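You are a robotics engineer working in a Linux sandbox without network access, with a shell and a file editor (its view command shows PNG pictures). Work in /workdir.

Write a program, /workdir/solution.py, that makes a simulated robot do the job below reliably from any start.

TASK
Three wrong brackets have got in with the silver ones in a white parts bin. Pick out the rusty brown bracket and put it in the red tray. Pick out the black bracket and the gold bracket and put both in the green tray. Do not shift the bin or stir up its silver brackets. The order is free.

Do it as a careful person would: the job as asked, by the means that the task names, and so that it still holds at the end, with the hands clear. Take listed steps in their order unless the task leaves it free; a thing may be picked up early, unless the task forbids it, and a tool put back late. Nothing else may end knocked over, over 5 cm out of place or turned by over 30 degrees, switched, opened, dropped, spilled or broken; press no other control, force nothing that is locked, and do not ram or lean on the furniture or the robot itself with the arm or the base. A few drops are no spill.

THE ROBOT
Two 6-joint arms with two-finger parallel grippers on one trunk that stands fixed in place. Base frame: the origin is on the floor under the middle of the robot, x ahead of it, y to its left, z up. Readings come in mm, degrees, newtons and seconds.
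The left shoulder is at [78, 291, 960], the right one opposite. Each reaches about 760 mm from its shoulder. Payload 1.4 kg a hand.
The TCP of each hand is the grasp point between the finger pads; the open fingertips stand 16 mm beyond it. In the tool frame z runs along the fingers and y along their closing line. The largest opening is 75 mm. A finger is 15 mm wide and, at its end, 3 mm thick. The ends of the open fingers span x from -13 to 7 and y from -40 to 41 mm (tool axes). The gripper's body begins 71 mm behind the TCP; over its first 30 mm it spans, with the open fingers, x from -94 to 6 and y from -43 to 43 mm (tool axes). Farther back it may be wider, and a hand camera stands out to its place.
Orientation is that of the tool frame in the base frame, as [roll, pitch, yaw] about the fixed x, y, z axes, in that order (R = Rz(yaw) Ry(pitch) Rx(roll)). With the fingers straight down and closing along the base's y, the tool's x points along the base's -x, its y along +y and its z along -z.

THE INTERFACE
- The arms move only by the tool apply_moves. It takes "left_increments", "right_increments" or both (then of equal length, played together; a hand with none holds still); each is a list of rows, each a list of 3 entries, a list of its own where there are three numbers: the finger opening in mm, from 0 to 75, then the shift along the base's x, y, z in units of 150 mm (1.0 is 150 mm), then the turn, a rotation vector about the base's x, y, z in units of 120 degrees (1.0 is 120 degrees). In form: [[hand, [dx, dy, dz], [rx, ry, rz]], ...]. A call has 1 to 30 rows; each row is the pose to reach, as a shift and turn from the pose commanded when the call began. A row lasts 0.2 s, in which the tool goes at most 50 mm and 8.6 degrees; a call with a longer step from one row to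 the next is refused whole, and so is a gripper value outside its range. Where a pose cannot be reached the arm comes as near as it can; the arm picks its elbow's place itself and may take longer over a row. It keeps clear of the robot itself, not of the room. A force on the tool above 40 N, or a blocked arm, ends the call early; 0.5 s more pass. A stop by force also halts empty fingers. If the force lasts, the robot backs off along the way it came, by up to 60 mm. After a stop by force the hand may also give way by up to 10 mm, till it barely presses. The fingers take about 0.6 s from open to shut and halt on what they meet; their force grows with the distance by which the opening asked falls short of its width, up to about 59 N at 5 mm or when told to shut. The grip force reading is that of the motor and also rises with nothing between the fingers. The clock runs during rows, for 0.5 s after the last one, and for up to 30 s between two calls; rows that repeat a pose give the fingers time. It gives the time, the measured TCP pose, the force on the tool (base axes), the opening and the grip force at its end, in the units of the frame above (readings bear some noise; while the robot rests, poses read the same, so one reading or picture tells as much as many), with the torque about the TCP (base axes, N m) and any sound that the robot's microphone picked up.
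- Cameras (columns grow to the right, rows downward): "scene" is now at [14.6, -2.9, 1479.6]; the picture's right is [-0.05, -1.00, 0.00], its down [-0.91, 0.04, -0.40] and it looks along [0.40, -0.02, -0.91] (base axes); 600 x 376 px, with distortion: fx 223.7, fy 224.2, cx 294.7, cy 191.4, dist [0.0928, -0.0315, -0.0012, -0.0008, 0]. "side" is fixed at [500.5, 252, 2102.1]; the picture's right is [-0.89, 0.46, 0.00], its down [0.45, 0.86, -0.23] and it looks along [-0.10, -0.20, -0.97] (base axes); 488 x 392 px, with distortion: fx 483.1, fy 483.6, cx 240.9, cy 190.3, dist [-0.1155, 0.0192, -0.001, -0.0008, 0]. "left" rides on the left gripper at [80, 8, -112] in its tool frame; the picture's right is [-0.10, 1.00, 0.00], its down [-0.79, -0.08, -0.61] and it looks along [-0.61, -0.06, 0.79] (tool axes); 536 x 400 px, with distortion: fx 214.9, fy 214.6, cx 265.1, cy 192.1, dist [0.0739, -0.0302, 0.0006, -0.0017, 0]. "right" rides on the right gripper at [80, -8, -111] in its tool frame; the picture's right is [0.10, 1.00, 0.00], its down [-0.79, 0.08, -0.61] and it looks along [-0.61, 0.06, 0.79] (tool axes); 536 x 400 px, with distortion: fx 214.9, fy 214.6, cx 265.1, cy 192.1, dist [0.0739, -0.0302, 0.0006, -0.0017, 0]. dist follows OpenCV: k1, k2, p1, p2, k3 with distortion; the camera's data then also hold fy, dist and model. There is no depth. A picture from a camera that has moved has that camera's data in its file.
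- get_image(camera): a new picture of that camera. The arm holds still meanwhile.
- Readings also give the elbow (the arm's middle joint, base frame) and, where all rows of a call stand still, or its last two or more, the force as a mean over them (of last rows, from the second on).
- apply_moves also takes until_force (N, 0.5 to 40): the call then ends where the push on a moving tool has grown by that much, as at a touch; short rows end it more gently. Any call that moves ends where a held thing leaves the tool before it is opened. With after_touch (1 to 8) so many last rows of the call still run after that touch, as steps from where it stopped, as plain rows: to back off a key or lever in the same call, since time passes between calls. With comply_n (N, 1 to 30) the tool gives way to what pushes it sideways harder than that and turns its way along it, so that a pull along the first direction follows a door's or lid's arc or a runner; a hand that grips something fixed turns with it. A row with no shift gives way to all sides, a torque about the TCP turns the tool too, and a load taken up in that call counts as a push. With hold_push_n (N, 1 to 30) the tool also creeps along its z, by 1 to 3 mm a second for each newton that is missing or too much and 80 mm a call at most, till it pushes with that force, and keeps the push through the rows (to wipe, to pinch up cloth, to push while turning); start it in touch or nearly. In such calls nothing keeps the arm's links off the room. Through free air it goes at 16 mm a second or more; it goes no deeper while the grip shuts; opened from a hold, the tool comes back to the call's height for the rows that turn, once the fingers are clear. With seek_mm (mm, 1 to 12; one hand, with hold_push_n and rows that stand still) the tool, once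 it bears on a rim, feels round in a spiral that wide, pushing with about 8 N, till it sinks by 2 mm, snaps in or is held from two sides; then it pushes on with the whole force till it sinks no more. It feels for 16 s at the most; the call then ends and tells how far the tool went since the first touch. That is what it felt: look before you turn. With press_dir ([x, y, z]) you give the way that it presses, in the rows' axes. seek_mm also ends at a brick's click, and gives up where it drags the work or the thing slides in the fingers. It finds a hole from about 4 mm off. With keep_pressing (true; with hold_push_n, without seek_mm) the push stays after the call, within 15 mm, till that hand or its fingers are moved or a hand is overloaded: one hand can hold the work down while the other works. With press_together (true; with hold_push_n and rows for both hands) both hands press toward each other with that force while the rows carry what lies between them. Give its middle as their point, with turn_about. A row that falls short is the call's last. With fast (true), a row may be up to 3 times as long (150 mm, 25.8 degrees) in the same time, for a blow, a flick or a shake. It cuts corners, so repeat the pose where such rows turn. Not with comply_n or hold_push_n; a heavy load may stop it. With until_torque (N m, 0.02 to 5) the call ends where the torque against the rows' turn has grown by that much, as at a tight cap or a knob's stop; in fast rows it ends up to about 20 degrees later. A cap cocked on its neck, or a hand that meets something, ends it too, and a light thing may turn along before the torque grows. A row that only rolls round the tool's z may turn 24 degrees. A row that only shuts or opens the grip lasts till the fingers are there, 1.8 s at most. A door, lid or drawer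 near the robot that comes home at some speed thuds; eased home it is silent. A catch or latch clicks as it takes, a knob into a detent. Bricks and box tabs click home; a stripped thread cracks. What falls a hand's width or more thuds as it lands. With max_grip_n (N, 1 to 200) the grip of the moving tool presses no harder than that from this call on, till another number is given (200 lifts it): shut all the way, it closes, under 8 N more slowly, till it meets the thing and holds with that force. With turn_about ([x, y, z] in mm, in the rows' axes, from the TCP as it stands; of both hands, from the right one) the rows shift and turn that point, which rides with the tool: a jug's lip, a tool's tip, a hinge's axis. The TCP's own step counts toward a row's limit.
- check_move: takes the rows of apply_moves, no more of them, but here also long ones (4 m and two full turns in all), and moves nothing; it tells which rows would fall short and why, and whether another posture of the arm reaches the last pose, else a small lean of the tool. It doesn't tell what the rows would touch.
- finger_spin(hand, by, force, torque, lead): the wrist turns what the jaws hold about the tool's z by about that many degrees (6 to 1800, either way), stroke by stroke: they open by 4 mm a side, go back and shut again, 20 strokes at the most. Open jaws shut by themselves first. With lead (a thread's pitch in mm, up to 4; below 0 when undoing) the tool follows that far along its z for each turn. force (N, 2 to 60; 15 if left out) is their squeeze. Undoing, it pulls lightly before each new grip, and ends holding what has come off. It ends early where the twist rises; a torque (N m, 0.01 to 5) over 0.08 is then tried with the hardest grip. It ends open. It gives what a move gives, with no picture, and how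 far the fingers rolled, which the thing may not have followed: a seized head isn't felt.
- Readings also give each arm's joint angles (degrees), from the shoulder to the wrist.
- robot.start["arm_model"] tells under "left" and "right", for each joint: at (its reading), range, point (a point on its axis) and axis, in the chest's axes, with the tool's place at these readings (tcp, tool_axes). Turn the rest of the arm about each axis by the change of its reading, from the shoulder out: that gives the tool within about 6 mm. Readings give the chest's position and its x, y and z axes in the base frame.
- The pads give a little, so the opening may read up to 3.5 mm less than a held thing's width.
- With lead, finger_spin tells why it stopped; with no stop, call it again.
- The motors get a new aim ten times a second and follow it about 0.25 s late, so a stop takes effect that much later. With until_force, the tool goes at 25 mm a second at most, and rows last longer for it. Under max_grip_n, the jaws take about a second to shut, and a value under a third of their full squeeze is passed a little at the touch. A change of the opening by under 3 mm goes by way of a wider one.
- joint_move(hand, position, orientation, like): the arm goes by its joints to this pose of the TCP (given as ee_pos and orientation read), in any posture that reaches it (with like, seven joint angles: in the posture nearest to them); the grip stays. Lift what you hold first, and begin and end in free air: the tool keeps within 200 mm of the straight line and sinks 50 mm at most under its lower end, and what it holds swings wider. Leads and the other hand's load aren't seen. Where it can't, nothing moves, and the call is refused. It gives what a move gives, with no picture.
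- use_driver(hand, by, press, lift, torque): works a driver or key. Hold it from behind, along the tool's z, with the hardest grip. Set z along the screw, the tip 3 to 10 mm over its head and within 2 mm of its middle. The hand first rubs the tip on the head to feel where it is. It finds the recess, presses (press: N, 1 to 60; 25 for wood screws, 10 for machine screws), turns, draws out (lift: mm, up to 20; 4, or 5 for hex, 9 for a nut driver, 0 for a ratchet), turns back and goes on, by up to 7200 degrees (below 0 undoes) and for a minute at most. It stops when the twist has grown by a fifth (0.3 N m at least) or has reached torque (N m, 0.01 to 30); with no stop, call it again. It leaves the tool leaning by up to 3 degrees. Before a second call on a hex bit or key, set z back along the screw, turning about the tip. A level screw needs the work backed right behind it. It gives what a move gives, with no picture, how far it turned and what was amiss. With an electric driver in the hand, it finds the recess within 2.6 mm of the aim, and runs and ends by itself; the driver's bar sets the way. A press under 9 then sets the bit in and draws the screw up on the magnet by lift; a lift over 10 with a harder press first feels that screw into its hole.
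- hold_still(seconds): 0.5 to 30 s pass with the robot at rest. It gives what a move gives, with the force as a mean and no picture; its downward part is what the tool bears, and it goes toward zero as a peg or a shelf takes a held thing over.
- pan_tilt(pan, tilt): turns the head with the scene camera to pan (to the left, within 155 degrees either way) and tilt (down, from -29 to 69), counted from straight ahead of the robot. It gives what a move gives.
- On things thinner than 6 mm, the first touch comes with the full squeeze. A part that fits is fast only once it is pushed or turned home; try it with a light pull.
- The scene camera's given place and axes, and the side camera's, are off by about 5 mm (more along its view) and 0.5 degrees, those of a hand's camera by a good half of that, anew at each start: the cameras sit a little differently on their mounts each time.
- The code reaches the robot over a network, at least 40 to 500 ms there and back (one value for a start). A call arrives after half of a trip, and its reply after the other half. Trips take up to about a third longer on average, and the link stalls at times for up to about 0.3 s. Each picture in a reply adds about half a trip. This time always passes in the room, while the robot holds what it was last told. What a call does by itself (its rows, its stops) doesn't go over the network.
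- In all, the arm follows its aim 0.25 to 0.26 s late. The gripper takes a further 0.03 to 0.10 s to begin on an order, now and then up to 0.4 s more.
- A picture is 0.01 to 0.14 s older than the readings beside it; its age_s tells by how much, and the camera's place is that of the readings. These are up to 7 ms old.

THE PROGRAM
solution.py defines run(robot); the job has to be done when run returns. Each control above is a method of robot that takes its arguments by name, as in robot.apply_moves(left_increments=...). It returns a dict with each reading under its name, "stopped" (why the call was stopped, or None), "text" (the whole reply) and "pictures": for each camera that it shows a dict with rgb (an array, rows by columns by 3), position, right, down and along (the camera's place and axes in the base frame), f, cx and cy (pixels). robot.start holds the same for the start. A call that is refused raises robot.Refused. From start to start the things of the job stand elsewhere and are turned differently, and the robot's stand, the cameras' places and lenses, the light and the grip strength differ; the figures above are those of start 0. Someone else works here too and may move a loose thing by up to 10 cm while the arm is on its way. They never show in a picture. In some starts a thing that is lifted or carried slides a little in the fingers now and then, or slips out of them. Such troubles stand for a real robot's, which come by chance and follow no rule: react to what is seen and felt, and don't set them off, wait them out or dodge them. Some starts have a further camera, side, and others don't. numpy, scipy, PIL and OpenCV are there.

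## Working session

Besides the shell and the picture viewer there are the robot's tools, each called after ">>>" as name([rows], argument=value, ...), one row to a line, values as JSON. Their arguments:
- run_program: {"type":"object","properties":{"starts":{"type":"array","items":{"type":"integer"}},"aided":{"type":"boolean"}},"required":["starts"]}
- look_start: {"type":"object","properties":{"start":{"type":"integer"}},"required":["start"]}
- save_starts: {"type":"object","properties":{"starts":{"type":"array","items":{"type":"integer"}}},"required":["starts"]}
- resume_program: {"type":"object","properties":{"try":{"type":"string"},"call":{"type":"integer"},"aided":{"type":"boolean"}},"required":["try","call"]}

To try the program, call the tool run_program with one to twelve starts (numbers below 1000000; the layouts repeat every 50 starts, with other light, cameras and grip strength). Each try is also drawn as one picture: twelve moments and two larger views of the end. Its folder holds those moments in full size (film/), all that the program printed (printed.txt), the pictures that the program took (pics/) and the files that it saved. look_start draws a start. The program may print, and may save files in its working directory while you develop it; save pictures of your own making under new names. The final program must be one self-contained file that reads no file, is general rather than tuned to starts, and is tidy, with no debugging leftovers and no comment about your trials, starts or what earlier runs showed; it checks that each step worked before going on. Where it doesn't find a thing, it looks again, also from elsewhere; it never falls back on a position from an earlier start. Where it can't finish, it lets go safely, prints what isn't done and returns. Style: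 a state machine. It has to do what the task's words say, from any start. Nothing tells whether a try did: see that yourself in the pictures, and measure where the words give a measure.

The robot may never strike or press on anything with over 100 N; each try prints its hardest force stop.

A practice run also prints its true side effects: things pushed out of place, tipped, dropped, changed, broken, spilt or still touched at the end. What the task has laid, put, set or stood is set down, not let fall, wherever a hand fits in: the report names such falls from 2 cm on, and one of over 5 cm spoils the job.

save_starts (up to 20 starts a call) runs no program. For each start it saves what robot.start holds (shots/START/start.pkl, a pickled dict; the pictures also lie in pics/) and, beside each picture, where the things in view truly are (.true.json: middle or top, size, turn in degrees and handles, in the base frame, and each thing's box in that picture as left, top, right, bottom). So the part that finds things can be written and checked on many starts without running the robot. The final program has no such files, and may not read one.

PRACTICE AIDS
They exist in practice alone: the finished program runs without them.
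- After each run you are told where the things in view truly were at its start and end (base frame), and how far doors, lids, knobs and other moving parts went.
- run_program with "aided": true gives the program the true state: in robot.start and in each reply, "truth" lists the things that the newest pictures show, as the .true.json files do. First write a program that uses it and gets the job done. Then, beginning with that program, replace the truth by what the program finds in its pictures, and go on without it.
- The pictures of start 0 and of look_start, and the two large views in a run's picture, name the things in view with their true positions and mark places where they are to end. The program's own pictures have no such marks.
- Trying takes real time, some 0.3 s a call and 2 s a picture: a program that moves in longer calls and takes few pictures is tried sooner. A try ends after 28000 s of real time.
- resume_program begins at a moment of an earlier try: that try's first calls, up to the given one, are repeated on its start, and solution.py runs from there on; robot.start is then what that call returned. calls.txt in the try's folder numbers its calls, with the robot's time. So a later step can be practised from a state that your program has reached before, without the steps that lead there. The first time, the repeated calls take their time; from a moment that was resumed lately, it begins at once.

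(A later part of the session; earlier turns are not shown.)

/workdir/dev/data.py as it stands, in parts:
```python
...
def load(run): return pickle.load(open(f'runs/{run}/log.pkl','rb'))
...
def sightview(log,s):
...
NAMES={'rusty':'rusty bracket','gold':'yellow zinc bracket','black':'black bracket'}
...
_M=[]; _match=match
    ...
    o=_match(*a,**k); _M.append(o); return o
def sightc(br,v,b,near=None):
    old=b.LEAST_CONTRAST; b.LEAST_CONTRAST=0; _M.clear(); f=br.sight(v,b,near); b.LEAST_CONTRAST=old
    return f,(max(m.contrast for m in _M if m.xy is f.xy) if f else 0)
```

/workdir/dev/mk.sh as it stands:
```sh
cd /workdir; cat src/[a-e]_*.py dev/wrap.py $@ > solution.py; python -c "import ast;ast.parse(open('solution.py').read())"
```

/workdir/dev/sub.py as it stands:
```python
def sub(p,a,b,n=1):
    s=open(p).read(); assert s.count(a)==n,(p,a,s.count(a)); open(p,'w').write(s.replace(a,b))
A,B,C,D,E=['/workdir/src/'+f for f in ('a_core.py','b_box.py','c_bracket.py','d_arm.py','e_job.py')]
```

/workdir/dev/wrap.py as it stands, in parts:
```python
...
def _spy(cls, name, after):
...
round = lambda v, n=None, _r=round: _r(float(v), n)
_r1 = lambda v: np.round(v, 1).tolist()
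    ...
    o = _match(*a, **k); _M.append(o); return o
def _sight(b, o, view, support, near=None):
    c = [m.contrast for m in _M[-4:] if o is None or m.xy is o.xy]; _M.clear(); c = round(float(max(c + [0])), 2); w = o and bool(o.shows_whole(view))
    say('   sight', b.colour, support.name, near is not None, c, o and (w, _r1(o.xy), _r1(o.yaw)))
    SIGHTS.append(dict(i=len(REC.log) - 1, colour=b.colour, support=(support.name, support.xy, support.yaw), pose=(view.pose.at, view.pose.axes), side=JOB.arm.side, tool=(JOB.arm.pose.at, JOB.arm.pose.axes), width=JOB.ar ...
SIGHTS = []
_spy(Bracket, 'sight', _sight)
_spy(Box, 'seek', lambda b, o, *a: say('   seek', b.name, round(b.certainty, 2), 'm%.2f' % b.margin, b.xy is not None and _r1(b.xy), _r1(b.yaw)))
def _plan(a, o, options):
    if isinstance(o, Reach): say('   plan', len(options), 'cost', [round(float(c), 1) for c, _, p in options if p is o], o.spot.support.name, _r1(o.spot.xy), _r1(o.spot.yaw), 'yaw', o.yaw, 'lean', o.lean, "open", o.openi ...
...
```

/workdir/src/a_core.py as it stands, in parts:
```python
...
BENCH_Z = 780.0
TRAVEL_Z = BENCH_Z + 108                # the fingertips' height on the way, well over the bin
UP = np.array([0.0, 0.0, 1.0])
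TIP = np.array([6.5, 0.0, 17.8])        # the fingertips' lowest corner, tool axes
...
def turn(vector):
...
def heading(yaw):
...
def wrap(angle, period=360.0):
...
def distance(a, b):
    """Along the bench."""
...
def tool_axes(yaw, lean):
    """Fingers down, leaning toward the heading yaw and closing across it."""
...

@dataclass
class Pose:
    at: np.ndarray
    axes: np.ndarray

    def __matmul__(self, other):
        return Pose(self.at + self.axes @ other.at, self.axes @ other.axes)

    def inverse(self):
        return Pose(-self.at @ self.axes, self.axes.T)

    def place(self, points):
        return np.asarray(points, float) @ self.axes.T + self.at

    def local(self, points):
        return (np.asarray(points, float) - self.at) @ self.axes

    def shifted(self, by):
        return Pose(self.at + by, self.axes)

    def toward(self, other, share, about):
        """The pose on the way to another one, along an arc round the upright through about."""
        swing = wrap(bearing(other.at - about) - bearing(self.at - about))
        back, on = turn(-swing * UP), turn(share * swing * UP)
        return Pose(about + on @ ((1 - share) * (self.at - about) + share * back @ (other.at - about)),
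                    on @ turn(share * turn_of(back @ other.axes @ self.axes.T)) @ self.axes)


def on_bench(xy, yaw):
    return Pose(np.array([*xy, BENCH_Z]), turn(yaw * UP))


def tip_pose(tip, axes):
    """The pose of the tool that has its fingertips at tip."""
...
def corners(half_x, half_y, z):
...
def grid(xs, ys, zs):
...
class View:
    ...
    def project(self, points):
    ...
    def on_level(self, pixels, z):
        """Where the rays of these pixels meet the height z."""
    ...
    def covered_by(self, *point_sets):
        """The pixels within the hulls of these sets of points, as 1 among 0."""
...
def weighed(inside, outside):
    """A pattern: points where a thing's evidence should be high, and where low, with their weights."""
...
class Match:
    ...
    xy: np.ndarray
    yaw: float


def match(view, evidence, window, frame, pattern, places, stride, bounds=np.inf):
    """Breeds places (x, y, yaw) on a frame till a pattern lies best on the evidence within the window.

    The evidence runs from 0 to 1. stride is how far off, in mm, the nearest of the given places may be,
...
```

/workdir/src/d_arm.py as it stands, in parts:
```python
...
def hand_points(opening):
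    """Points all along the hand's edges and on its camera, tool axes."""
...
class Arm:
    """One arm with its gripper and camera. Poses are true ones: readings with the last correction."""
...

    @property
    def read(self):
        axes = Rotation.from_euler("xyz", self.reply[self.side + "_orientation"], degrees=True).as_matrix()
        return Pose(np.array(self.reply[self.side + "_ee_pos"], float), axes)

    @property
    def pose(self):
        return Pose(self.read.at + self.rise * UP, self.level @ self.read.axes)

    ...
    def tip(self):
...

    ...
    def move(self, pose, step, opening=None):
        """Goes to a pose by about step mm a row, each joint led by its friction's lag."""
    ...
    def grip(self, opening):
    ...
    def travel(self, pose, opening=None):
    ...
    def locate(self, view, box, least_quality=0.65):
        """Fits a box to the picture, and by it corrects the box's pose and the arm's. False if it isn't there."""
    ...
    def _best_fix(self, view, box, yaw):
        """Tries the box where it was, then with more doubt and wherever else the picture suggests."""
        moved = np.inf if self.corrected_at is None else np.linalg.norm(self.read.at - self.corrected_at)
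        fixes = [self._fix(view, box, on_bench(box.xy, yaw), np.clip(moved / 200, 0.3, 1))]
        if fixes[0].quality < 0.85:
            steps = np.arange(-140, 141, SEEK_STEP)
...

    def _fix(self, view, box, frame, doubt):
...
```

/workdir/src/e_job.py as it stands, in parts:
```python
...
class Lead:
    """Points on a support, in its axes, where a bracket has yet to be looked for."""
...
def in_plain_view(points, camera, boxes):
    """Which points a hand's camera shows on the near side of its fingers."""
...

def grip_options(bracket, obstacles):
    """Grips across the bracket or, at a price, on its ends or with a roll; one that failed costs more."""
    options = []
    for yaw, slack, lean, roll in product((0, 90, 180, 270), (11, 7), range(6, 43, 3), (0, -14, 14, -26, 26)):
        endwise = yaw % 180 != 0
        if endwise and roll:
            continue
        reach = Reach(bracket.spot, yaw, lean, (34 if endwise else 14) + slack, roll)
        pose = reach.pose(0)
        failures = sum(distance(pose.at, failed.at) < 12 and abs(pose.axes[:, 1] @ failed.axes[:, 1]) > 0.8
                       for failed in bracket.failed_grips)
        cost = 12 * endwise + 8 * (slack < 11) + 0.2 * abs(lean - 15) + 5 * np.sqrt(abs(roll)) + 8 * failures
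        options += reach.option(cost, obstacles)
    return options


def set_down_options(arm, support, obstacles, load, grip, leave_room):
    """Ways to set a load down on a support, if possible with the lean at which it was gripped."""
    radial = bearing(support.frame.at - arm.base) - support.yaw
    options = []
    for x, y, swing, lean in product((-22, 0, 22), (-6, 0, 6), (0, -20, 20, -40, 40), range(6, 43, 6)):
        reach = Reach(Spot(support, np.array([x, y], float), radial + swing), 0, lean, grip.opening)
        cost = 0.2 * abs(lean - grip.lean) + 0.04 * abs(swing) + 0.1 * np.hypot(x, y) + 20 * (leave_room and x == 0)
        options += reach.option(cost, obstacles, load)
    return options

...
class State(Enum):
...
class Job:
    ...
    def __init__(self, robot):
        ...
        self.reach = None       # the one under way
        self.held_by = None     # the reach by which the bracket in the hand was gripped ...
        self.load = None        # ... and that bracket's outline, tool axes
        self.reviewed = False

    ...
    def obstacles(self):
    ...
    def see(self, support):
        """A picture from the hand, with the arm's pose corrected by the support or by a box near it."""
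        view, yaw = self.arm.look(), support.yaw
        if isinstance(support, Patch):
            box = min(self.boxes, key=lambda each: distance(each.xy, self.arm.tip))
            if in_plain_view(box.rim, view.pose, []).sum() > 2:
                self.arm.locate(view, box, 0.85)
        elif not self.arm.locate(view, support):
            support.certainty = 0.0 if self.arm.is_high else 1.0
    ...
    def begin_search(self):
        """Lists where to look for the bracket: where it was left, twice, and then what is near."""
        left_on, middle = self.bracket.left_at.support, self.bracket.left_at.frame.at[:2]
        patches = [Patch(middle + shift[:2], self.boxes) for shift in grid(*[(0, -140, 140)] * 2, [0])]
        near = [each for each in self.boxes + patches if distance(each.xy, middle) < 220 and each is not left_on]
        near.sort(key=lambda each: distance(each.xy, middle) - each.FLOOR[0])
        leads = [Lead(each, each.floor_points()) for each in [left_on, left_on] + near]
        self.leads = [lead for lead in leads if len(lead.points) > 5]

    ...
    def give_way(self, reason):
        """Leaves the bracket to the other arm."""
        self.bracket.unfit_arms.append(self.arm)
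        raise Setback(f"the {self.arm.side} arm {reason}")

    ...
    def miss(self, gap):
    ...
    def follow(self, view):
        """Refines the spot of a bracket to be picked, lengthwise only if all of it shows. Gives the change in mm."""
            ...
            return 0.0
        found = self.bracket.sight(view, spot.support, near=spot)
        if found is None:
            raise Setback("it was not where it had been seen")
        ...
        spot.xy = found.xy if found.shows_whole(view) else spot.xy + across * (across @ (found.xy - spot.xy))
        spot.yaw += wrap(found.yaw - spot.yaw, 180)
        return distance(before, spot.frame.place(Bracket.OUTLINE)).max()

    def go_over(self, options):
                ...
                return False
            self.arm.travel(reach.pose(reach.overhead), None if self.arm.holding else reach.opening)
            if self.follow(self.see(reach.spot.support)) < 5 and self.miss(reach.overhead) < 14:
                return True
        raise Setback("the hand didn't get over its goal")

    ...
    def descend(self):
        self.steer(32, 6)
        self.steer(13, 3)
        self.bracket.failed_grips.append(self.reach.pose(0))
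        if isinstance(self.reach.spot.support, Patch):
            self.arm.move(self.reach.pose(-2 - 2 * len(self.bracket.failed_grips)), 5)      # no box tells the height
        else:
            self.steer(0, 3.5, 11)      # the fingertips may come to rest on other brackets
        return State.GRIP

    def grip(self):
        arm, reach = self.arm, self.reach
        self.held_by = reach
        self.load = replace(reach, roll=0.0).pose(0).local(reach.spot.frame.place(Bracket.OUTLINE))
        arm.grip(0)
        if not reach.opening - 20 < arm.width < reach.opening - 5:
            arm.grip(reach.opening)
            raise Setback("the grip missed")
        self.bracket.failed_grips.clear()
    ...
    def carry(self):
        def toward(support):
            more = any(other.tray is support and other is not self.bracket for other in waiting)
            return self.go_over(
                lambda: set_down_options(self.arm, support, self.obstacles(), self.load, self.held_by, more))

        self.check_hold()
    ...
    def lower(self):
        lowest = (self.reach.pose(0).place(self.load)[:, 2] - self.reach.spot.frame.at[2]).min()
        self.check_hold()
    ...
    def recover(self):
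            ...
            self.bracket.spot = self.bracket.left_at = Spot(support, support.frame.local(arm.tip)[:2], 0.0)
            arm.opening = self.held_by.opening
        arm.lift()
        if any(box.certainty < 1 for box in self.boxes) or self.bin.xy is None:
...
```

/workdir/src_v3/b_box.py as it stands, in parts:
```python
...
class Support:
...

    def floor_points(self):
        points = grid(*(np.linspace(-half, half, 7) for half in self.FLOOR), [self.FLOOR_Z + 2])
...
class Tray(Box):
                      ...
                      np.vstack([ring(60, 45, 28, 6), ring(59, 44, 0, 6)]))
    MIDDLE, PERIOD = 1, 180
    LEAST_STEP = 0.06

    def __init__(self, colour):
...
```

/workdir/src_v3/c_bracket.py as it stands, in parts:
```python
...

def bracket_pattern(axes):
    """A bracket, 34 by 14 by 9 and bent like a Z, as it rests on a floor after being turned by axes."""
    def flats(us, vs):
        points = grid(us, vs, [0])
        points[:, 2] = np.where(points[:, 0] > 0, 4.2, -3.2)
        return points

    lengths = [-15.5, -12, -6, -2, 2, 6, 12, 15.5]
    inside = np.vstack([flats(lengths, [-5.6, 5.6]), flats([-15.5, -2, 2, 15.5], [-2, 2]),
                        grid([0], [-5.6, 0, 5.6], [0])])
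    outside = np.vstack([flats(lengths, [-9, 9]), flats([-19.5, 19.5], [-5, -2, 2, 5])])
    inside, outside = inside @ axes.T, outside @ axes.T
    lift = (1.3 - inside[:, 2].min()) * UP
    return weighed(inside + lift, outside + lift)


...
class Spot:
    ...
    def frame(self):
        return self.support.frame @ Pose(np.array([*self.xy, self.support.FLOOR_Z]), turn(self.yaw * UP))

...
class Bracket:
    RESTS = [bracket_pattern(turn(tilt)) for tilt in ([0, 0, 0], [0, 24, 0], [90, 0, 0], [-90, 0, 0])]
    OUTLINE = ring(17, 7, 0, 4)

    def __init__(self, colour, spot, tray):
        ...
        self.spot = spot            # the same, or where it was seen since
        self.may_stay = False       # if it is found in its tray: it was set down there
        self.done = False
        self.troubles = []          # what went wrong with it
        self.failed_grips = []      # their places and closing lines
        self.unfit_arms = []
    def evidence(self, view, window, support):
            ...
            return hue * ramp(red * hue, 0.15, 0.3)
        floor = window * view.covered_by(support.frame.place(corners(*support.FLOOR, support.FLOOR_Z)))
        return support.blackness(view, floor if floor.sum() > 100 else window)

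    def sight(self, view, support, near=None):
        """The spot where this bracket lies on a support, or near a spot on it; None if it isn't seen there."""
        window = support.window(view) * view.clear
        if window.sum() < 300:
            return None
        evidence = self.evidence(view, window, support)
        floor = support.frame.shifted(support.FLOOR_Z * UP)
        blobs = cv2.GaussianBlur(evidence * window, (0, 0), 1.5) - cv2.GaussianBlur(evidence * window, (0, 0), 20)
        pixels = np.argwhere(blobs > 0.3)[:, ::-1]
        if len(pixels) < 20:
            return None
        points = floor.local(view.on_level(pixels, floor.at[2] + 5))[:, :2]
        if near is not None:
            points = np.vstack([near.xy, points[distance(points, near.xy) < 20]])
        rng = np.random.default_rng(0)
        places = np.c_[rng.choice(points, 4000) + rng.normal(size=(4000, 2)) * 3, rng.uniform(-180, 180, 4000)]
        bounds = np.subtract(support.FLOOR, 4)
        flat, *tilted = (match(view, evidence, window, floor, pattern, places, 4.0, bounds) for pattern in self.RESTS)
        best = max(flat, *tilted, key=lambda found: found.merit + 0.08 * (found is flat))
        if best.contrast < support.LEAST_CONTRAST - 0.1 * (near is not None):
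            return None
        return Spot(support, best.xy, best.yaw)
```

```bash
cd /workdir && export PYTHONPATH=$PYTHONPATH:dev && grep -a "^20[468]\|^210\|^20[0-9] .*locate" runs/020_start11/trace.txt | grep locate | sed 's/.*tip/tip/' | cut -c1-160; cp src/c_bracket.py /tmp/c_old.py; python - <<'E'
from sub import *
sub(C,'''def bracket_pattern(axes):
    """A bracket, 34 by 14 by 9 and bent like a Z, as it rests on a floor after being turned by axes."""
    def flats(us, vs):
        points = grid(us, vs, [0])
        points[:, 2] = np.where(points[:, 0] > 0, 4.2, -3.2)
        return points

    lengths = [-15.5, -12, -6, -2, 2, 6, 12, 15.5]
    inside = np.vstack([flats(lengths, [-5.6, 5.6]), flats([-15.5, -2, 2, 15.5], [-2, 2]),
                        grid([0], [-5.6, 0, 5.6], [0])])
    outside = np.vstack([flats(lengths, [-9, 9]), flats([-19.5, 19.5], [-5, -2, 2, 5])])
    inside, outside = inside @ axes.T, outside @ axes.T
    lift = (1.3 - inside[:, 2].min()) * UP
    return weighed(inside + lift, outside + lift)
''','''def bracket_pattern(roll, pitch):
    """A bracket, 34 by 14 by 9 and bent like a Z, as it rests on a floor: flat, pitched, or rolled on its edge."""
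    def flats(us, vs):
        points = grid(us, vs, [0])
        points[:, 2] = np.where(points[:, 0] > 0, 4.2, -3.2)
        return points

    lengths = [-15.5, -12, -6, -2, 2, 6, 12, 15.5]
    inside = np.vstack([flats(lengths, [-5.6, 5.6]), flats([-15.5, -2, 2, 15.5], [-2, 2]),
                        grid([0], [-5.6, 0, 5.6], [0])])
    sides = flats(lengths, [-9, 9])
    sides[:, 2] += sides[:, 1] * roll / 270         # on edge, they must be clear of it as seen from above too
    outside = np.vstack([sides, flats([-19.5, 19.5], [-5, -2, 2, 5])])
    inside, outside = (points @ turn([roll, pitch, 0]).T for points in (inside, outside))
    lift = (1.3 - inside[:, 2].min()) * UP
    return weighed(inside + lift, outside + lift)
''')
sub(C,"    RESTS = [bracket_pattern(turn(tilt)) for tilt in ([0, 0, 0], [0, 24, 0], [90, 0, 0], [-90, 0, 0])]\n",
"    RESTS = [bracket_pattern(*tilt) for tilt in ((0, 0), (0, 24), (90, 0), (-90, 0))]\n")
s=open(C).read(); a=s.index('    def sight(')
s=s[:a]+'''    def sight(self, view, support, near=None):
        """The spot where this bracket lies on a support, or near a spot on it; None if it isn't seen there."""
        window = support.window(view) * view.clear
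        if window.sum() < 300:
            return None
        evidence = self.evidence(view, window, support)
        floor = support.frame.shifted(support.FLOOR_Z * UP)
        rng = np.random.default_rng(0)
        if near is None:
            blobs = cv2.GaussianBlur(evidence * window, (0, 0), 1.5) - cv2.GaussianBlur(evidence * window, (0, 0), 20)
            pixels = np.argwhere(blobs > 0.3)[:, ::-1]
            if len(pixels) < 20:
                return None
            points = floor.local(view.on_level(pixels, floor.at[2] + 5))[:, :2]
            places = np.c_[rng.choice(points, 4000) + rng.normal(size=(4000, 2)) * 3, rng.uniform(-180, 180, 4000)]
        else:
            places = rng.choice(grid(*near.xy[:, None], [near.yaw, near.yaw + 180]), 3000)
            places += rng.normal(size=places.shape) * [6, 6, 12]
        matches = (match(view, evidence, window, floor, rest, places, 4.0, np.add(support.FLOOR, 2))
                   for rest in self.RESTS)
        flat = best = next(matches)
        if flat.contrast < 0.75:
            best = max(flat, *matches, key=lambda found: found.merit + 0.08 * (found is flat))
        if best.contrast > support.LEAST_CONTRAST - 0.05 * (near is not None):
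            return Spot(support, best.xy, best.yaw)
        return near if best.contrast > 0.3 else None
'''
open(C,'w').write(s)
E
cat dev/t25.py
```

```text
tip [35.6, 8.0, 31.8] lvl [2.8, -0.6] 1.8 J [38.3, 33.5, 92.7, 20.5, 115.7, 37.8] F [0.1, -0.1, 1.0]
tip [33.6, 9.4, 13.2] lvl [2.9, -0.9] 2.2 J [37.6, 33.8, 97.5, 13.2, 112.8, 32.7] F [0.6, 0.0, 0.6]
tip [35.2, 6.2, 13.8] lvl [2.8, -0.9] 1.8 J [37.5, 33.8, 97.5, 12.2, 111.4, 30.7] F [-3.6, 3.3, 0.0]
tip [37.3, 4.2, 10.0] lvl [2.8, -1.1] 2.7 J [37.5, 34.2, 98.5, 9.7, 111.0, 29.8] F [-1.5, -0.2, 4.5]
tip [37.5, 4.1, 9.8] lvl [2.8, -1.1] 2.9 J [37.5, 34.3, 98.6, 9.4, 111.0, 29.6] F [-2.6, 1.6, 5.8]
tip [37.3, 4.1, 9.9] lvl [2.8, -1.1] 2.9 J [37.4, 34.3, 98.5, 9.7, 110.8, 29.7] F [-5.2, 2.7, 3.3]
# sight of each colour in every located view: present (error against the known spot) and absent (contrast)
from data import *
import os
import data; exec(os.environ.get("X",""))
HOME={'rusty':27,'black':0,'gold':-27}; colours=sys.argv[1].split(','); P=[];A=[]
for run in sys.argv[2:]:
    log,N,S=load(run)
    gone=set(); placed=set(); last=None
    for n in N:
        if n['holding']: gone.add(n['tag'])
        if last and last['holding'] and not n['holding']: placed.add(last['tag'])
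        last=n
        if not n['ok'] or n['holding']: continue
        v,b=noteview(log,n); tip=b.frame.local(Pose(*n['pose']).place(TIP))[2]-b.FLOOR_Z
        if tip<8: continue
        for c in colours:
            isbin=b.name=='bin'
            there=c not in gone if isbin else c in placed and (c=='rusty')==b.red
            if isbin and there and c!=n['tag'] and n['width']<70: continue
            if not there and n['width']<70 and isbin: continue
            f,con=sightc(Bracket(c,None,None),v,b); whole=bool(f and f.shows_whole(v))
            if there:
                e=(min((f.xy*k-[-24,HOME[c]] for k in (1,-1)),key=np.linalg.norm) if isbin else np.zeros(2)) if f else np.array([99,99]); dy=wrap(f.yaw,180) if f and isbin else 0
                P.append((c,b.name,con,abs(e[1]),abs(e[0]) if whole else 0,abs(dy)))
                if con<0.7 or abs(e[1])>2 or abs(dy)>6 or (whole and abs(e[0])>3): print('there ',run,n['i'],c,b.name,'%.2f'%con,e,'%.0f'%dy,whole,'tip %.0f'%tip)
            else:
                A.append((c,b.name,con))
                if con>0.35: print('absent',run,n['i'],c,b.name,'%.2f'%con,f.xy)
for k in sorted(set(p[:2] for p in P)):
    a=np.array([p[2:] for p in P if p[:2]==k]); print('THERE',k,len(a),'contrast min %.2f p10 %.2f mean %.2f'%(a[:,0].min(),np.percentile(a[:,0],10),a[:,0].mean()),'err across, along, yaw mean',a[:,1:].mean(0).round(2).tolist(),'max',a[:,1:].max(0))
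for k in sorted(set(p[:2] for p in A)):
    a=np.array([p[2] for p in A if p[:2]==k]); print('ABSENT',k,len(a),'max %.2f'%a.max())
```

```bash
cd /workdir && export PYTHONPATH=$PYTHONPATH:dev && python - <<'E'
from sub import *
sub('dev/data.py','''    old=b.LEAST_CONTRAST; b.LEAST_CONTRAST=0; _M.clear(); f=br.sight(v,b,near); b.LEAST_CONTRAST=old
    return f,(max(m.contrast for m in _M if m.xy is f.xy) if f else 0)''','''    old=b.LEAST_CONTRAST; b.LEAST_CONTRAST=-9; _M.clear(); f=br.sight(v,b,near); b.LEAST_CONTRAST=old
    if f: f.rest=[m.xy is f.xy for m in _M].index(True)
    return f,(_M[f.rest].contrast if f else 0)''')
E
cat > dev/t46.py <<'E'
# logged sights again, against the old result and the truth
from data import *
import os
HOME={'rusty':27,'black':0,'gold':-27}; TN={'bin':'white parts bin','red tray':'reject tray','green tray':'pass tray'}
st=[]
for run in sys.argv[1:]:
    log,N,S=load(run); known={}; K=[]
    for n,k,o in log:
        for t in o.get('truth') or []: known[t['name']]=t
        K.append(dict(known))
    for s in S:
        v,b=sightview(log,s); near=s['near'] and Spot(b,*s['near']); c=s['colour']
        f,con=sightc(Bracket(c,None,None),v,b,near); old=s['found']; T=K[s['i']].get(NAMES[c]); B=K[s['i']].get(TN.get(b.name))
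        def err(xy,yaw):
            if T is None:
                if b.name!='bin': return np.zeros(3)
                e=min((xy*k-[-24,HOME[c]] for k in (1,-1)),key=np.linalg.norm); return np.r_[e,wrap(yaw,180)]
            p=b.frame.place([*xy,0])[:2]-np.array(T['centre'][:2])
            if B: p=p-(b.xy-B['centre'][:2])
            return np.r_[p@heading(T['yaw'])[:2],p@heading(T['yaw']+90)[:2],wrap(yaw+b.yaw-T['yaw'],180)]
        there=T is None or (b.window(v)*v.clear)[tuple(np.clip(v.project(np.array(T['centre']))[::-1].astype(int),0,np.array(v.clear.shape)-1))]>0 and abs(T['centre'][2]-BENCH_Z-b.FLOOR_Z-8)<14
        e=err(f.xy,f.yaw) if f else np.full(3,99); eo=err(*old[2:]) if old else None
        if T is None and f and b.name=='bin': st.append([con,abs(e[1]),abs(e[2]),old[0],abs(eo[1]),abs(eo[2])] if old else [np.nan]*6)
        ok=con>b.LEAST_CONTRAST-0.05*bool(near)
        odd=(ok!=bool(old)) or (ok and (abs(e[2])>8 or abs(e[1])>(3 if b.name!='bench' else 25))) or (there and not ok and f)
        if odd: print(run[4:],s['i'],c,b.name,'near' if near else '','there' if there else 'ABSENT',T and T['tilt'],'| new %.2f'%con,f and f.rest,e,'| old',old and old[0],eo,flush=True)
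if st: a=np.array(st); print('nominal',len(a),'new mean',np.nanmean(a,0)[:3].round(2).tolist(),'old',np.nanmean(a,0)[3:].round(2).tolist(),'max',np.nanmax(a,0),'minc %.2f'%np.nanmin(a[:,0]))
E
(python dev/t46.py $(ls runs | grep "^01[57]") > /tmp/a.txt 2>&1 & python dev/t46.py 020_start2 020_start3 020_start4 020_start13 020_start14 020_start1 020_start9 020_start12 018_start1 018_start3 018_start4 > /tmp/b.txt 2>&1; wait); cat /tmp/a.txt; echo; cat /tmp/b.txt | cut -c1-150
```

```text
start328 70 black bin  there None | new 0.68 0 [  4.6  -0.5 -17.1] | old 0.68 [  4.6  -0.5 -17.1]
nominal 246 new mean [0.91, 0.25, 1.14] old [0.9, 0.25, 1.14] max [ 1.   2.8 17.1  1.   1.  17.1] minc 0.68

start2 87 gold bench  there 24 | new 0.72 0 [ -0.9 -16.9 -13.9] | old 0.72 [ -0.9 -16.9 -13.9]
start2 90 gold bench  there 24 | new 0.83 0 [ -0.3 -17.5  -8.3] | old 0.83 [ -0.3 -17.5  -8.3]
start2 103 gold bench  there 24 | new 0.55 0 [  0.   -7.8 -23.3] | old None None
start2 117 gold bench near there 24 | new 0.93 0 [  0.3 -16.   -9. ] | old 0.93 [  0.3 -15.9  -8.5]
start2 119 gold bench near there 24 | new 0.92 0 [ -0.1 -16.4  -9.3] | old 0.92 [ -0.1 -16.4  -9.4]
start2 121 gold bench near there 24 | new 0.91 0 [  0.1 -16.1  -8.9] | old 0.91 [  0.  -16.1  -8.5]
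start2 129 gold bench  there 24 | new 0.49 0 [ -0.6  -8.  -33.7] | old None None
start2 132 gold bench  there 24 | new 0.70 0 [ -1.4 -14.3 -10.5] | old 0.7 [ -1.4 -14.3 -10.5]
start2 146 gold bench  there 24 | new 0.72 0 [  1.3 -11.3 -16.1] | old 0.72 [  1.3 -11.3 -16.1]
start2 149 gold bench  there 24 | new 0.39 0 [ 78.8 -10.5   2.3] | old None None
start2 155 gold bench near there 24 | new 0.78 0 [ 5.  -8.7 14.8] | old 0.86 [ 5.3 -9.6 -2.5]
start2 158 gold bench near there 24 | new 0.77 0 [ 8.  -9.3 15. ] | old 0.77 [ 7.9 -9.1 16. ]
start2 161 gold bench near there 24 | new 0.84 0 [  2.5 -13.7  18.1] | old 0.84 [  2.4 -13.8  17.1]
start2 181 gold bench near there 24 | new 0.95 2 [ 4.  -9.1 27.6] | old 0.83 [  3.8 -12.4   2.1]
start2 188 gold bench  there 24 | new 0.74 0 [ -2.6 -16.5 -14.6] | old 0.74 [ -2.6 -16.5 -14.6]
start2 194 gold bench near there 24 | new 0.78 0 [  7.2 -10.   17.3] | old 0.78 [  7.3 -10.   16.9]
start2 197 gold bench near there 24 | new 0.80 0 [ -0.  -10.5  22.9] | old 0.88 [  0.5 -11.1   1.4]
start2 200 gold bench near there 24 | new 0.76 0 [  1.6 -12.2  17.5] | old 0.76 [  1.6 -12.2  17.1]
start2 203 gold bench near there 24 | new 0.80 0 [ -0.7 -10.7  22.7] | old 0.88 [ -0.1 -11.3  -1. ]
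start2 207 gold bench  there 24 | new 0.55 0 [ -0.4  -6.6 -23.4] | old None None
start2 216 gold bench near there 24 | new 0.76 0 [  1.7 -14.2  16.3] | old 0.85 [  1.8 -15.1  -0.1]
start2 219 gold bench near there 24 | new 0.77 0 [  3.  -12.   17.4] | old 0.85 [  3.2 -13.   -1.7]
start2 223 gold bench near there 24 | new 0.87 2 [ 1.  -7.3 27.6] | old 0.66 [ 1.7 -7.4 -2.6]
start2 237 gold green tray  there 24 | new 0.81 0 [-0.6 -1.  11. ] | old 0.81 [-0.6 -1.  11. ]
start3 97 black bench near there 0 | new 0.84 3 [ -0.9   0.4 -31. ] | old 0.62 [-11.    2.1  85.5]
start3 113 black bench near there 0 | new 0.83 2 [-0.3  1.2 11. ] | old 0.59 [-10.4   2.1  88.6]
start3 129 black bench near there 0 | new 0.85 2 [-0.3  0.6 12.9] | old 0.59 [-11.5   1.   84.7]
start3 142 black bench near there 0 | new 0.84 3 [  0.3   0.5 -32.5] | old 0.57 [-9.6  2.5 88.2]
start3 147 black bench  there 0 | new 0.59 0 [5.7 0.7 1.2] | old None None
start3 164 black bench near there 0 | new 0.82 3 [  0.9   4.5 -25.3] | old 0.73 [1.7 5.3 7.8]
start3 166 black bench near there 0 | new 0.82 3 [ -0.2   1.4 -30.9] | old 0.57 [-10.1   2.6  89.5]
start3 179 black bench near there 0 | new 0.79 3 [  0.8   2.4 -35.3] | old 0.66 [ -9.6  -8.1 -81.5]
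start3 192 black bench near there 0 | new 0.79 2 [ 0.9  2.8 17.4] | old 0.58 [-9.8  2.8 86.9]
start3 197 black bench  there 0 | new 0.57 0 [ -3.3  -8.7 -83.3] | old None None
start3 208 black bench near there 0 | new 0.87 2 [ 1.6 -0.3 16. ] | old 0.63 [-9.4  2.2 88.6]
start4 75 rusty red tray  there 90 | new 0.64 2 [-1.9  1.3 -1.6] | old None None
start4 150 rusty red tray near there 90 | new 0.65 2 [-4.4  0.4  2.9] | old None None
start4 217 rusty red tray  there 90 | new 0.85 0 [-0.2  3.4 -2.4] | old 0.85 [-0.2  3.4 -2.4]
start13 89 black green tray  there 90 | new 0.54 2 [ 0.3 -0.7 -1.9] | old None None
start13 92 black green tray  there 90 | new 0.31 0 [  3.7   3.2 -21. ] | old None None
start14 99 black bench near there 0 | new 0.00 0 [-33.9 -10.8   8.4] | old None None
start14 104 black bench  there 0 | new 0.62 0 [ -2.    9.6 -84.9] | old None None
start14 116 black bench  there 0 | new 0.60 0 [-11.3   0.3  -1.1] | old None None
start14 122 black bench  there 0 | new 0.37 0 [  2.5 -36.4 -86.3] | old None None
start14 125 black bench  there 0 | new 0.59 0 [ 3.6 -5.2 -9.5] | old None None
start14 204 black bench near there 0 | new 0.42 0 [-9.2  2.3 -1.3] | old None None
start14 220 black bench near there 0 | new 0.35 0 [-12.2   0.2  -6.9] | old None None
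start14 224 black bench  there 0 | new 0.46 0 [ 22.  -21.1   0.2] | old None None
start14 245 black bench  there 0 | new 0.69 0 [ 2.8  1.7 13.9] | old 0.69 [ 2.8  1.7 13.9]
start14 248 black bench  ABSENT 0 | new 0.64 0 [ 0.7  6.6 14.5] | old 0.64 [ 0.7  6.6 14.5]
start14 253 gold green tray  ABSENT 0 | new 0.63 0 [13.2  2.2 15.6] | old 0.63 [13.2  2.2 15.6]
start12 78 black bin near there 0 | new 0.83 0 [ 5.6  0.9 -8.3] | old 0.83 [ 5.5  0.9 -7.9]
start12 92 black bin  there 0 | new 0.74 0 [ 0.1  1.5 -8.5] | old 0.74 [ 0.1  1.5 -8.5]
start1 92 black bin  there 24 | new 0.76 0 [-1.3 -0.8 20.5] | old 0.88 [-0.2 -0.9  0.7]
start3 91 black bench  there 0 | new 0.56 0 [7.2 2.6 5.6] | old None None
```

```bash
cd /workdir && export PYTHONPATH=$PYTHONPATH:dev && python - <<'E'
from sub import *
sub(C,'''    yaw: float

    @property
    def frame(self):
        return self.support.frame @''','''    yaw: float
    rest: tuple = FLAT

    @property
    def frame(self):
        return self.support.frame @''')
sub(C,'''def bracket_pattern(roll, pitch):''','''FLAT = (0, 0)
RESTS = {FLAT: 0.0, (0, 24): 0.0, (90, 0): 0.12, (-90, 0): 0.12}    # a bracket's roll and pitch: how unlikely


def bracket_pattern(roll, pitch):''')
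sub(C,"    RESTS = [bracket_pattern(*tilt) for tilt in ((0, 0), (0, 24), (90, 0), (-90, 0))]\n","")
sub(C,"    def sight(self, view, support, near=None):","    def sight(self, view, support, near=None, rests=RESTS):")
sub(C,'''        matches = (match(view, evidence, window, floor, rest, places, 4.0, np.add(support.FLOOR, 2))
                   for rest in self.RESTS)
        flat = best = next(matches)
        if flat.contrast < 0.75:
            best = max(flat, *matches, key=lambda found: found.merit + 0.08 * (found is flat))
        if best.contrast > support.LEAST_CONTRAST - 0.05 * (near is not None):
            return Spot(support, best.xy, best.yaw)
''','''        bounds = np.add(support.FLOOR, 2)
        matches = {rest: match(view, evidence, window, floor, bracket_pattern(*rest), places, 4.0, bounds)
                   for rest in rests}
        rest = max(rests, key=lambda each: matches[each].merit - RESTS[each] + 0.08 * (each == FLAT and not self.fell))
        best = matches[rest]
        if best.contrast > support.LEAST_CONTRAST - 0.05 * (near is not None):
            return Spot(support, best.xy, best.yaw, rest)
''')
sub(C,'''        self.may_stay = False       # if''','''        self.fell = False           # or was pushed about, so that it may lie in any way
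        self.may_stay = False       # if''')
# planner
s=open(E).read(); a=s.index('@dataclass\nclass Reach'); b=s.index('@dataclass\nclass Lead')
s=s[:a]+'''@dataclass
class Reach:
    """A way to bring the fingertips down on a spot."""
    spot: Spot
    yaw: float          # of the hand, from the spot's
    lean: float
    opening: float
    roll: float = 0.0   # to the side, away from a wall
    load: tuple = ()    # points of what the hand holds, tool axes

    def pose(self, gap):
        axes = turn(self.roll * heading(self.yaw)) @ tool_axes(self.yaw, self.lean)
        return self.spot.frame @ tip_pose((gap + 7 * abs(axes[2, 1])) * UP - 2 * heading(self.yaw), axes)

    @property
    def overhead(self):
        return TRAVEL_Z - self.spot.frame.at[2]

    def room(self, obstacles):
        points = self.pose(0).place(np.vstack([hand_points(self.opening), *self.load]))
        return min(obstacle.clearance(points) for obstacle in obstacles)

    def option(self, cost, obstacles):
        """This reach as an option for Arm.cheapest, the dearer the nearer it comes to an obstacle."""
        room = self.room(obstacles)
        if room < -3:
            return []
        return [(cost + 3 * max(5 - room, 0) + 0.5 * max(15 - room, 0), [self.pose(self.overhead), self.pose(0)], self)]


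'''+s[b:]
a=s.index('def grip_options'); b=s.index('def set_down_options')
s=s[:a]+'''def grip_options(bracket, obstacles):
    """Grips across the bracket; one that is narrow or rolled, or like one that failed, costs more."""
    options = []
    for yaw, opening, lean, roll in product((0, 180), (25, 21), range(6, 43, 3), (0, -13, 13, -25, 25)):
        reach = Reach(bracket.spot, yaw, lean, opening, roll)
        along = reach.pose(0).axes[:, 2]
        failures = sum(along @ failed > 0.99 for failed in bracket.failed_grips)
        cost = 2 * (25 - opening) + 0.2 * abs(lean - 15) + 5 * np.sqrt(abs(roll)) + 4 * failures
        options += reach.option(cost, obstacles)
    return options


'''+s[b:]
open(E,'w').write(s)
sub(C,"        self.failed_grips = []      # their places and closing lines","        self.failed_grips = []      # the way the fingers pointed in each")
sub(E,'''def set_down_options(arm, support, obstacles, load, grip, leave_room):
    """Ways to set a load down on a support, if possible with the lean at which it was gripped."""
''','''def set_down_options(arm, support, obstacles, grip, leave_room):
    """Ways to set a load down on a support, if possible with the lean at which it was gripped."""
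''')
sub(E,'''        reach = Reach(Spot(support, np.array([x, y], float), radial + swing), 0, lean, grip.opening)
''','''        reach = replace(grip, spot=Spot(support, np.array([x, y], float), radial + swing), yaw=0, lean=lean)
''')
sub(E,"        options += reach.option(cost, obstacles, load)\n","        options += reach.option(cost, obstacles)\n")
sub(E,'''        self.held_by = None     # the reach by which the bracket in the hand was gripped ...
        self.load = None        # ... and that bracket's outline, tool axes
''','''        self.held_by = None     # the reach by which the bracket in the hand was gripped
''')
sub(E,'''            box = min(self.boxes, key=lambda each: distance(each.xy, self.arm.tip))
            if in_plain_view(box.rim, view.pose, []).sum() > 2:
                self.arm.locate(view, box, 0.85)
''','''            for box in sorted(self.boxes, key=lambda each: -distance(each.xy, self.arm.tip)):
                if distance(box.xy, self.arm.tip) < 200:
                    self.arm.locate(view, box, 0.85)
''')
sub(E,'"""A picture from the hand, with the arm\'s pose corrected by the support or by a box near it."""','"""A picture from the hand, with the arm\'s pose corrected by the support or by the boxes near it."""')
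sub(E,'''        """Lists where to look for the bracket: where it was left, twice, and then what is near."""
        left_on, middle = self.bracket.left_at.support, self.bracket.left_at.frame.at[:2]
        patches = [Patch(middle + shift[:2], self.boxes) for shift in grid(*[(0, -140, 140)] * 2, [0])]
        near = [each for each in self.boxes + patches if distance(each.xy, middle) < 220 and each is not left_on]
        near.sort(key=lambda each: distance(each.xy, middle) - each.FLOOR[0])
        leads = [Lead(each, each.floor_points()) for each in [left_on, left_on] + near]
''','''        """Lists where to look for the bracket: where it was left, and then in the boxes and on the bench near by."""
        left_on, middle = self.bracket.left_at.support, self.bracket.left_at.frame.at[:2]
        boxes = [box for box in self.boxes if distance(box.xy, middle) < 180]
        patches = [Patch(middle + shift[:2], self.boxes) for shift in grid(*[(0, -140, 140)] * 2, [0])]
        patches.sort(key=lambda patch: distance(patch.xy, middle))
        leads = [Lead(each, each.floor_points()) for each in [left_on, left_on] + boxes + patches]
''')
sub(E,'''        found = self.bracket.sight(view, spot.support, near=spot)
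''','''        found = self.bracket.sight(view, spot.support, spot, RESTS if self.arm.is_high else [spot.rest])
''')
sub(E,'''        spot.yaw += wrap(found.yaw - spot.yaw, 180)
''','''        spot.yaw, spot.rest = spot.yaw + wrap(found.yaw - spot.yaw, 180), found.rest
''')
sub(E,'''            self.arm.travel(reach.pose(reach.overhead), None if self.arm.holding else reach.opening)
            if self.follow(self.see(reach.spot.support)) < 5 and self.miss(reach.overhead) < 14:
                return True
''','''            needed = min(reach.room(self.obstacles()), 7) - 3
            self.arm.travel(reach.pose(reach.overhead), None if self.arm.holding else reach.opening)
            change = self.follow(self.see(reach.spot.support))
            if change < 5 and self.miss(reach.overhead) < 14 and reach.room(self.obstacles()) > needed:
                return True
''')
sub(E,'''        self.steer(13, 3)
        self.bracket.failed_grips.append(self.reach.pose(0))
        if isinstance(self.reach.spot.support, Patch):
            self.arm.move(self.reach.pose(-2 - 2 * len(self.bracket.failed_grips)), 5)      # no box tells the height
        else:
            self.steer(0, 3.5, 11)      # the fingertips may come to rest on other brackets
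        return State.GRIP
''','''        self.bracket.failed_grips.append(self.reach.pose(0).axes[:, 2])
        self.steer(13, 3, 8)
        if self.arm.since_correction < 25:
            self.steer(0, 3.5, 11)      # the fingertips may come to rest on other brackets
            return State.GRIP
        for gap in (0, -6, -12, -18):   # no box tells the height: feel for the bench
            self.arm.move(self.reach.pose(gap), 5)
            if self.arm.tip[2] > self.reach.pose(gap).place(TIP)[2] + 4.5:
                break
        return State.GRIP
''')
sub(E,'''        self.held_by = reach
        self.load = replace(reach, roll=0.0).pose(0).local(reach.spot.frame.place(Bracket.OUTLINE))
        arm.grip(0)
        if not reach.opening - 20 < arm.width < reach.opening - 5:
            arm.grip(reach.opening)
''','''        self.held_by = replace(reach, roll=0.0)     # the jaws turn the bracket their way
        self.held_by.load = tuple(self.held_by.pose(0).local(reach.spot.frame.place(Bracket.OUTLINE)))
        arm.grip(0)
        if not 5 < arm.width < 18:
            self.bracket.fell = True
            arm.grip(reach.opening)
''')
sub(E,'''            return self.go_over(
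                lambda: set_down_options(self.arm, support, self.obstacles(), self.load, self.held_by, more))
''','''            return self.go_over(lambda: set_down_options(self.arm, support, self.obstacles(), self.held_by, more))
''')
sub(E,'''            self.bracket.unfit_arms.append(self.arm)
            before_bin''','''            self.bracket.unfit_arms = [self.arm]
            self.bracket.troubles.append(f"the {self.arm.side} arm had to put it on the bench")
            before_bin''')
sub(E,"        lowest = (self.reach.pose(0).place(self.load)[:, 2]","        lowest = (self.reach.pose(0).place(self.reach.load)[:, 2]")
sub(E,'''            arm.opening = self.held_by.opening
''','''            self.bracket.fell, self.bracket.unfit_arms = True, []
            arm.opening = self.held_by.opening
''')
sub(D,'''    @property
    def width(self):''','''    @property
    def since_correction(self):
        """How far the hand has gone since a box last told its pose."""
        return np.inf if self.corrected_at is None else np.linalg.norm(self.read.at - self.corrected_at)

    @property
    def width(self):''')
sub(D,'''        moved = np.inf if self.corrected_at is None else np.linalg.norm(self.read.at - self.corrected_at)
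        fixes = [self._fix(view, box, on_bench(box.xy, yaw), np.clip(moved / 200, 0.3, 1))]
''','''        fixes = [self._fix(view, box, on_bench(box.xy, yaw), np.clip(self.since_correction / 200, 0.3, 1))]
''')
sub('dev/wrap.py','''def _sight(b, o, view, support, near=None):
    c = [m.contrast for m in _M[-4:] if o is None or m.xy is o.xy]''','''def _sight(b, o, view, support, near=None, rests=RESTS):
    c = [m.contrast for m in _M[-4:] if o is None or o is near or m.xy is o.xy]''')
sub('dev/wrap.py',"o and (w, _r1(o.xy), _r1(o.yaw)))","o and (w, _r1(o.xy), _r1(o.yaw), o.rest), 'KEPT' * (o is not None and o is near))")
sub('dev/wrap.py',"SIGHTS.append(dict(i=","SIGHTS.append(dict(fell=b.fell, rests=list(rests), i=")
sub('dev/data.py',"def sightc(br,v,b,near=None):","def sightc(br,v,b,near=None,rests=RESTS):")
sub('dev/data.py',"f=br.sight(v,b,near);","f=br.sight(v,b,near,rests);")
sub('dev/data.py',"    if f: f.rest=[m.xy is f.xy for m in _M].index(True)\n    return f,(_M[f.rest].contrast if f else 0)","    return f,(max(m.contrast for m in _M if m.xy is f.xy) if f else 0)")
sub('dev/t46.py',"f,con=sightc(Bracket(c,None,None),v,b,near)","br=Bracket(c,None,None); br.fell=s.get('fell',False); f,con=sightc(br,v,b,near,s.get('rests',RESTS))")
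E
(python dev/t25.py black,gold,rusty $(ls runs | grep "^015") > /tmp/a.txt 2>&1 & python dev/t25.py black,gold,rusty $(ls runs | grep "^017") 016_start305 016_start310 016_start332  > /tmp/b.txt 2>&1; wait); cat /tmp/a.txt /tmp/b.txt | cut -c1-150
```

```text
there  015_start217 13 gold bin 0.00 [99 99] 0 False tip 69
there  015_start219 9 black bin 0.63 [-0.7 -0.6] -5 True tip 68
there  015_start222 42 black bin 0.70 [-0.2  0.3] -1 True tip 66
there  015_start226 12 black bin 0.80 [ 1.6 -0.2] -11 True tip 69
there  015_start229 9 black bin 0.59 [8.2 7.6] -88 True tip 63
THERE ('black', 'bin') 90 contrast min 0.59 p10 0.76 mean 0.85 err across, along, yaw mean [0.39, 0.33, 2.56] max [ 7.6  8.2 87.9]
THERE ('black', 'green tray') 12 contrast min 0.82 p10 0.83 mean 0.88 err across, along, yaw mean [0.0, 0.0, 0.0] max [0. 0. 0.]
THERE ('gold', 'bin') 75 contrast min 0.00 p10 0.83 mean 0.91 err across, along, yaw mean [1.61, 0.12, 0.92] max [99.   0.8  3.9]
THERE ('gold', 'green tray') 24 contrast min 0.73 p10 0.80 mean 0.91 err across, along, yaw mean [0.0, 0.0, 0.0] max [0. 0. 0.]
THERE ('rusty', 'bin') 52 contrast min 0.83 p10 0.85 mean 0.92 err across, along, yaw mean [0.14, 0.06, 1.11] max [0.4 0.7 3.7]
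THERE ('rusty', 'red tray') 12 contrast min 0.93 p10 0.93 mean 0.96 err across, along, yaw mean [0.0, 0.0, 0.0] max [0. 0. 0.]
ABSENT ('black', 'green tray') 12 max 0.31
ABSENT ('black', 'red tray') 12 max 0.00
ABSENT ('gold', 'bin') 19 max 0.00
ABSENT ('gold', 'red tray') 12 max 0.00
ABSENT ('rusty', 'bin') 38 max 0.00
ABSENT ('rusty', 'green tray') 24 max 0.00
there  017_start328 70 black bin 0.68 [ 4.6 -0.5] -17 True tip 68
there  017_start411 9 black bin 0.65 [-0.  -0.7] -2 True tip 70
there  017_start427 13 black bin 0.66 [-0.8 -0.7] -2 True tip 71
there  017_start427 18 rusty bin 0.66 [18.3  0.5] -0 False tip 29
there  017_start427 20 rusty bin 0.00 [99 99] 0 False tip 12
there  016_start305 9 black bin 0.78 [-0.7 -3.6] 10 False tip 70
there  016_start305 53 gold bin 0.62 [19.  -0.7] -0 False tip 16
there  016_start305 55 gold bin 0.61 [19.7 -0.7] -1 False tip 15
there  016_start310 20 rusty bin 0.00 [99 99] 0 False tip 14
THERE ('black', 'bin') 92 contrast min 0.65 p10 0.76 mean 0.85 err across, along, yaw mean [0.4, 0.26, 1.85] max [ 3.6  4.6 17.1]
THERE ('black', 'green tray') 11 contrast min 0.76 p10 0.82 mean 0.89 err across, along, yaw mean [0.0, 0.0, 0.0] max [0. 0. 0.]
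THERE ('gold', 'bin') 75 contrast min 0.61 p10 0.83 mean 0.91 err across, along, yaw mean [0.33, 0.08, 1.05] max [1.8 0.7 4.1]
THERE ('gold', 'green tray') 22 contrast min 0.81 p10 0.89 mean 0.94 err across, along, yaw mean [0.0, 0.0, 0.0] max [0. 0. 0.]
THERE ('rusty', 'bin') 54 contrast min 0.00 p10 0.75 mean 0.87 err across, along, yaw mean [3.91, 0.05, 1.22] max [99.   0.8  5.4]
THERE ('rusty', 'red tray') 11 contrast min 0.94 p10 0.95 mean 0.97 err across, along, yaw mean [0.0, 0.0, 0.0] max [0. 0. 0.]
ABSENT ('black', 'green tray') 11 max 0.33
ABSENT ('black', 'red tray') 11 max 0.20
ABSENT ('gold', 'bin') 19 max 0.17
ABSENT ('gold', 'red tray') 11 max 0.00
ABSENT ('rusty', 'bin') 37 max 0.00
ABSENT ('rusty', 'green tray') 22 max 0.00
```

```bash
cd /workdir && export PYTHONPATH=$PYTHONPATH:dev && python - <<'E'
from sub import *
s=open(C).read(); a=s.index('    def sight(')
s=s[:a]+'''    def sight(self, view, support, near=None):
        """The spot where this bracket lies on a support, or near a spot on it; None if it isn't seen there."""
        window = support.window(view) * view.clear
        if window.sum() < 300:
            return None
        evidence = self.evidence(view, window, support)
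        blobs = cv2.GaussianBlur(evidence * window, (0, 0), 1.5) - cv2.GaussianBlur(evidence * window, (0, 0), 20)
        pixels = np.argwhere(blobs > 0.3)[:, ::-1]
        if len(pixels) < 20:
            return None
        points = support.floor.local(view.on_level(pixels, support.floor.at[2] + 5))[:, :2]
        if near is not None:
            points = np.vstack([near.xy, points[distance(points, near.xy) < 20]])
        rng = np.random.default_rng(0)
        places = np.c_[rng.choice(points, 4000) + rng.normal(size=(4000, 2)) * 3, rng.uniform(-180, 180, 4000)]
        matches = {rest: match_bracket(view, evidence, window, support, rest, places) for rest in RESTS}
        rest = max(RESTS, key=lambda each: matches[each].merit - RESTS[each] + 0.08 * (each == FLAT and not self.fell))
        if matches[rest].contrast < support.LEAST_CONTRAST - 0.1 * (near is not None):
            return None
        return Spot(support, matches[rest].xy, matches[rest].yaw, rest)

    def track(self, view, spot):
        """Its spot as refined from close by: the same one if the picture is unclear, None if it has gone."""
        window = spot.support.window(view) * view.clear
        rng = np.random.default_rng(0)
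        places = rng.choice(grid(*spot.xy[:, None], [spot.yaw, spot.yaw + 180]), 2000)
        places += rng.normal(size=places.shape) * [4, 4, 6]
        found = match_bracket(view, self.evidence(view, window, spot.support), window, spot.support, spot.rest, places)
        if found.contrast > 0.62:
            return replace(spot, xy=found.xy, yaw=found.yaw)
        return spot if found.contrast > 0.3 else None
'''
open(C,'w').write(s)
sub(C,'''@dataclass
class Spot:''','''def match_bracket(view, evidence, window, support, rest, places):
    return match(view, evidence, window, support.floor, bracket_pattern(*rest), places, 4.0, np.add(support.FLOOR, 2))


@dataclass
class Spot:''')
sub(C,"        return self.support.frame @ Pose(np.array([*self.xy, self.support.FLOOR_Z]), turn(self.yaw * UP))","        return self.support.floor @ Pose(np.array([*self.xy, 0]), turn(self.yaw * UP))")
sub(C,"view.covered_by(support.frame.place(corners(*support.FLOOR, support.FLOOR_Z)))","view.covered_by(support.floor.place(corners(*support.FLOOR, 0)))")
sub(B,'''    def floor_points(self):''','''    @property
    def floor(self):
        return self.frame.shifted(self.FLOOR_Z * UP)

    def floor_points(self):''')
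sub(B,'''    MIDDLE, PERIOD = 1, 180
    LEAST_STEP = 0.06
''','''    MIDDLE, PERIOD = 1, 180
    LEAST_STEP, LEAST_CONTRAST = 0.06, 0.48
''')
sub(E,'''        found = self.bracket.sight(view, spot.support, spot, RESTS if self.arm.is_high else [spot.rest])
''','''        found = self.bracket.sight(view, spot.support, spot) if self.arm.is_high else self.bracket.track(view, spot)
''')
sub('dev/wrap.py',"def _sight(b, o, view, support, near=None, rests=RESTS):","def _sight(b, o, view, support, near=None, track=False):")
sub('dev/wrap.py',"rests=list(rests), ","track=track, ")
sub('dev/wrap.py',"_spy(Bracket, 'sight', _sight)\n","_spy(Bracket, 'sight', _sight)\n_spy(Bracket, 'track', lambda b, o, view, spot: _sight(b, o, view, spot.support, spot, True))\n")
sub('dev/data.py',"def sightc(br,v,b,near=None,rests=RESTS):","def sightc(br,v,b,near=None):")
sub('dev/data.py',"f=br.sight(v,b,near,rests);","f=br.sight(v,b,near);")
sub('dev/t46.py',",s.get('rests',RESTS))",")")
E
python dev/mkhook.py 2:slip,gold,carry,0.6 0:drop,black,carry,bin,28,0,108,0 3:drop,black,carry,bin,-20,84,108,0 4:drop,rusty,carry,bin,-20,-84,108,0 11:drop,rusty,carry,bin,25,-20,108,0 13:drop,black,carry,tray,0,22,108,0 14:drop,black,carry,tray,0,-56,108,0 15:drop,gold,carry,bin,-30,62,108,0 16:drop,rusty,carry,bin,-25,-58,108,10 17:drop,black,carry,bin,-58,0,108,0 && sh dev/mk.sh dev/hook.py
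```

```text
(no output)
```

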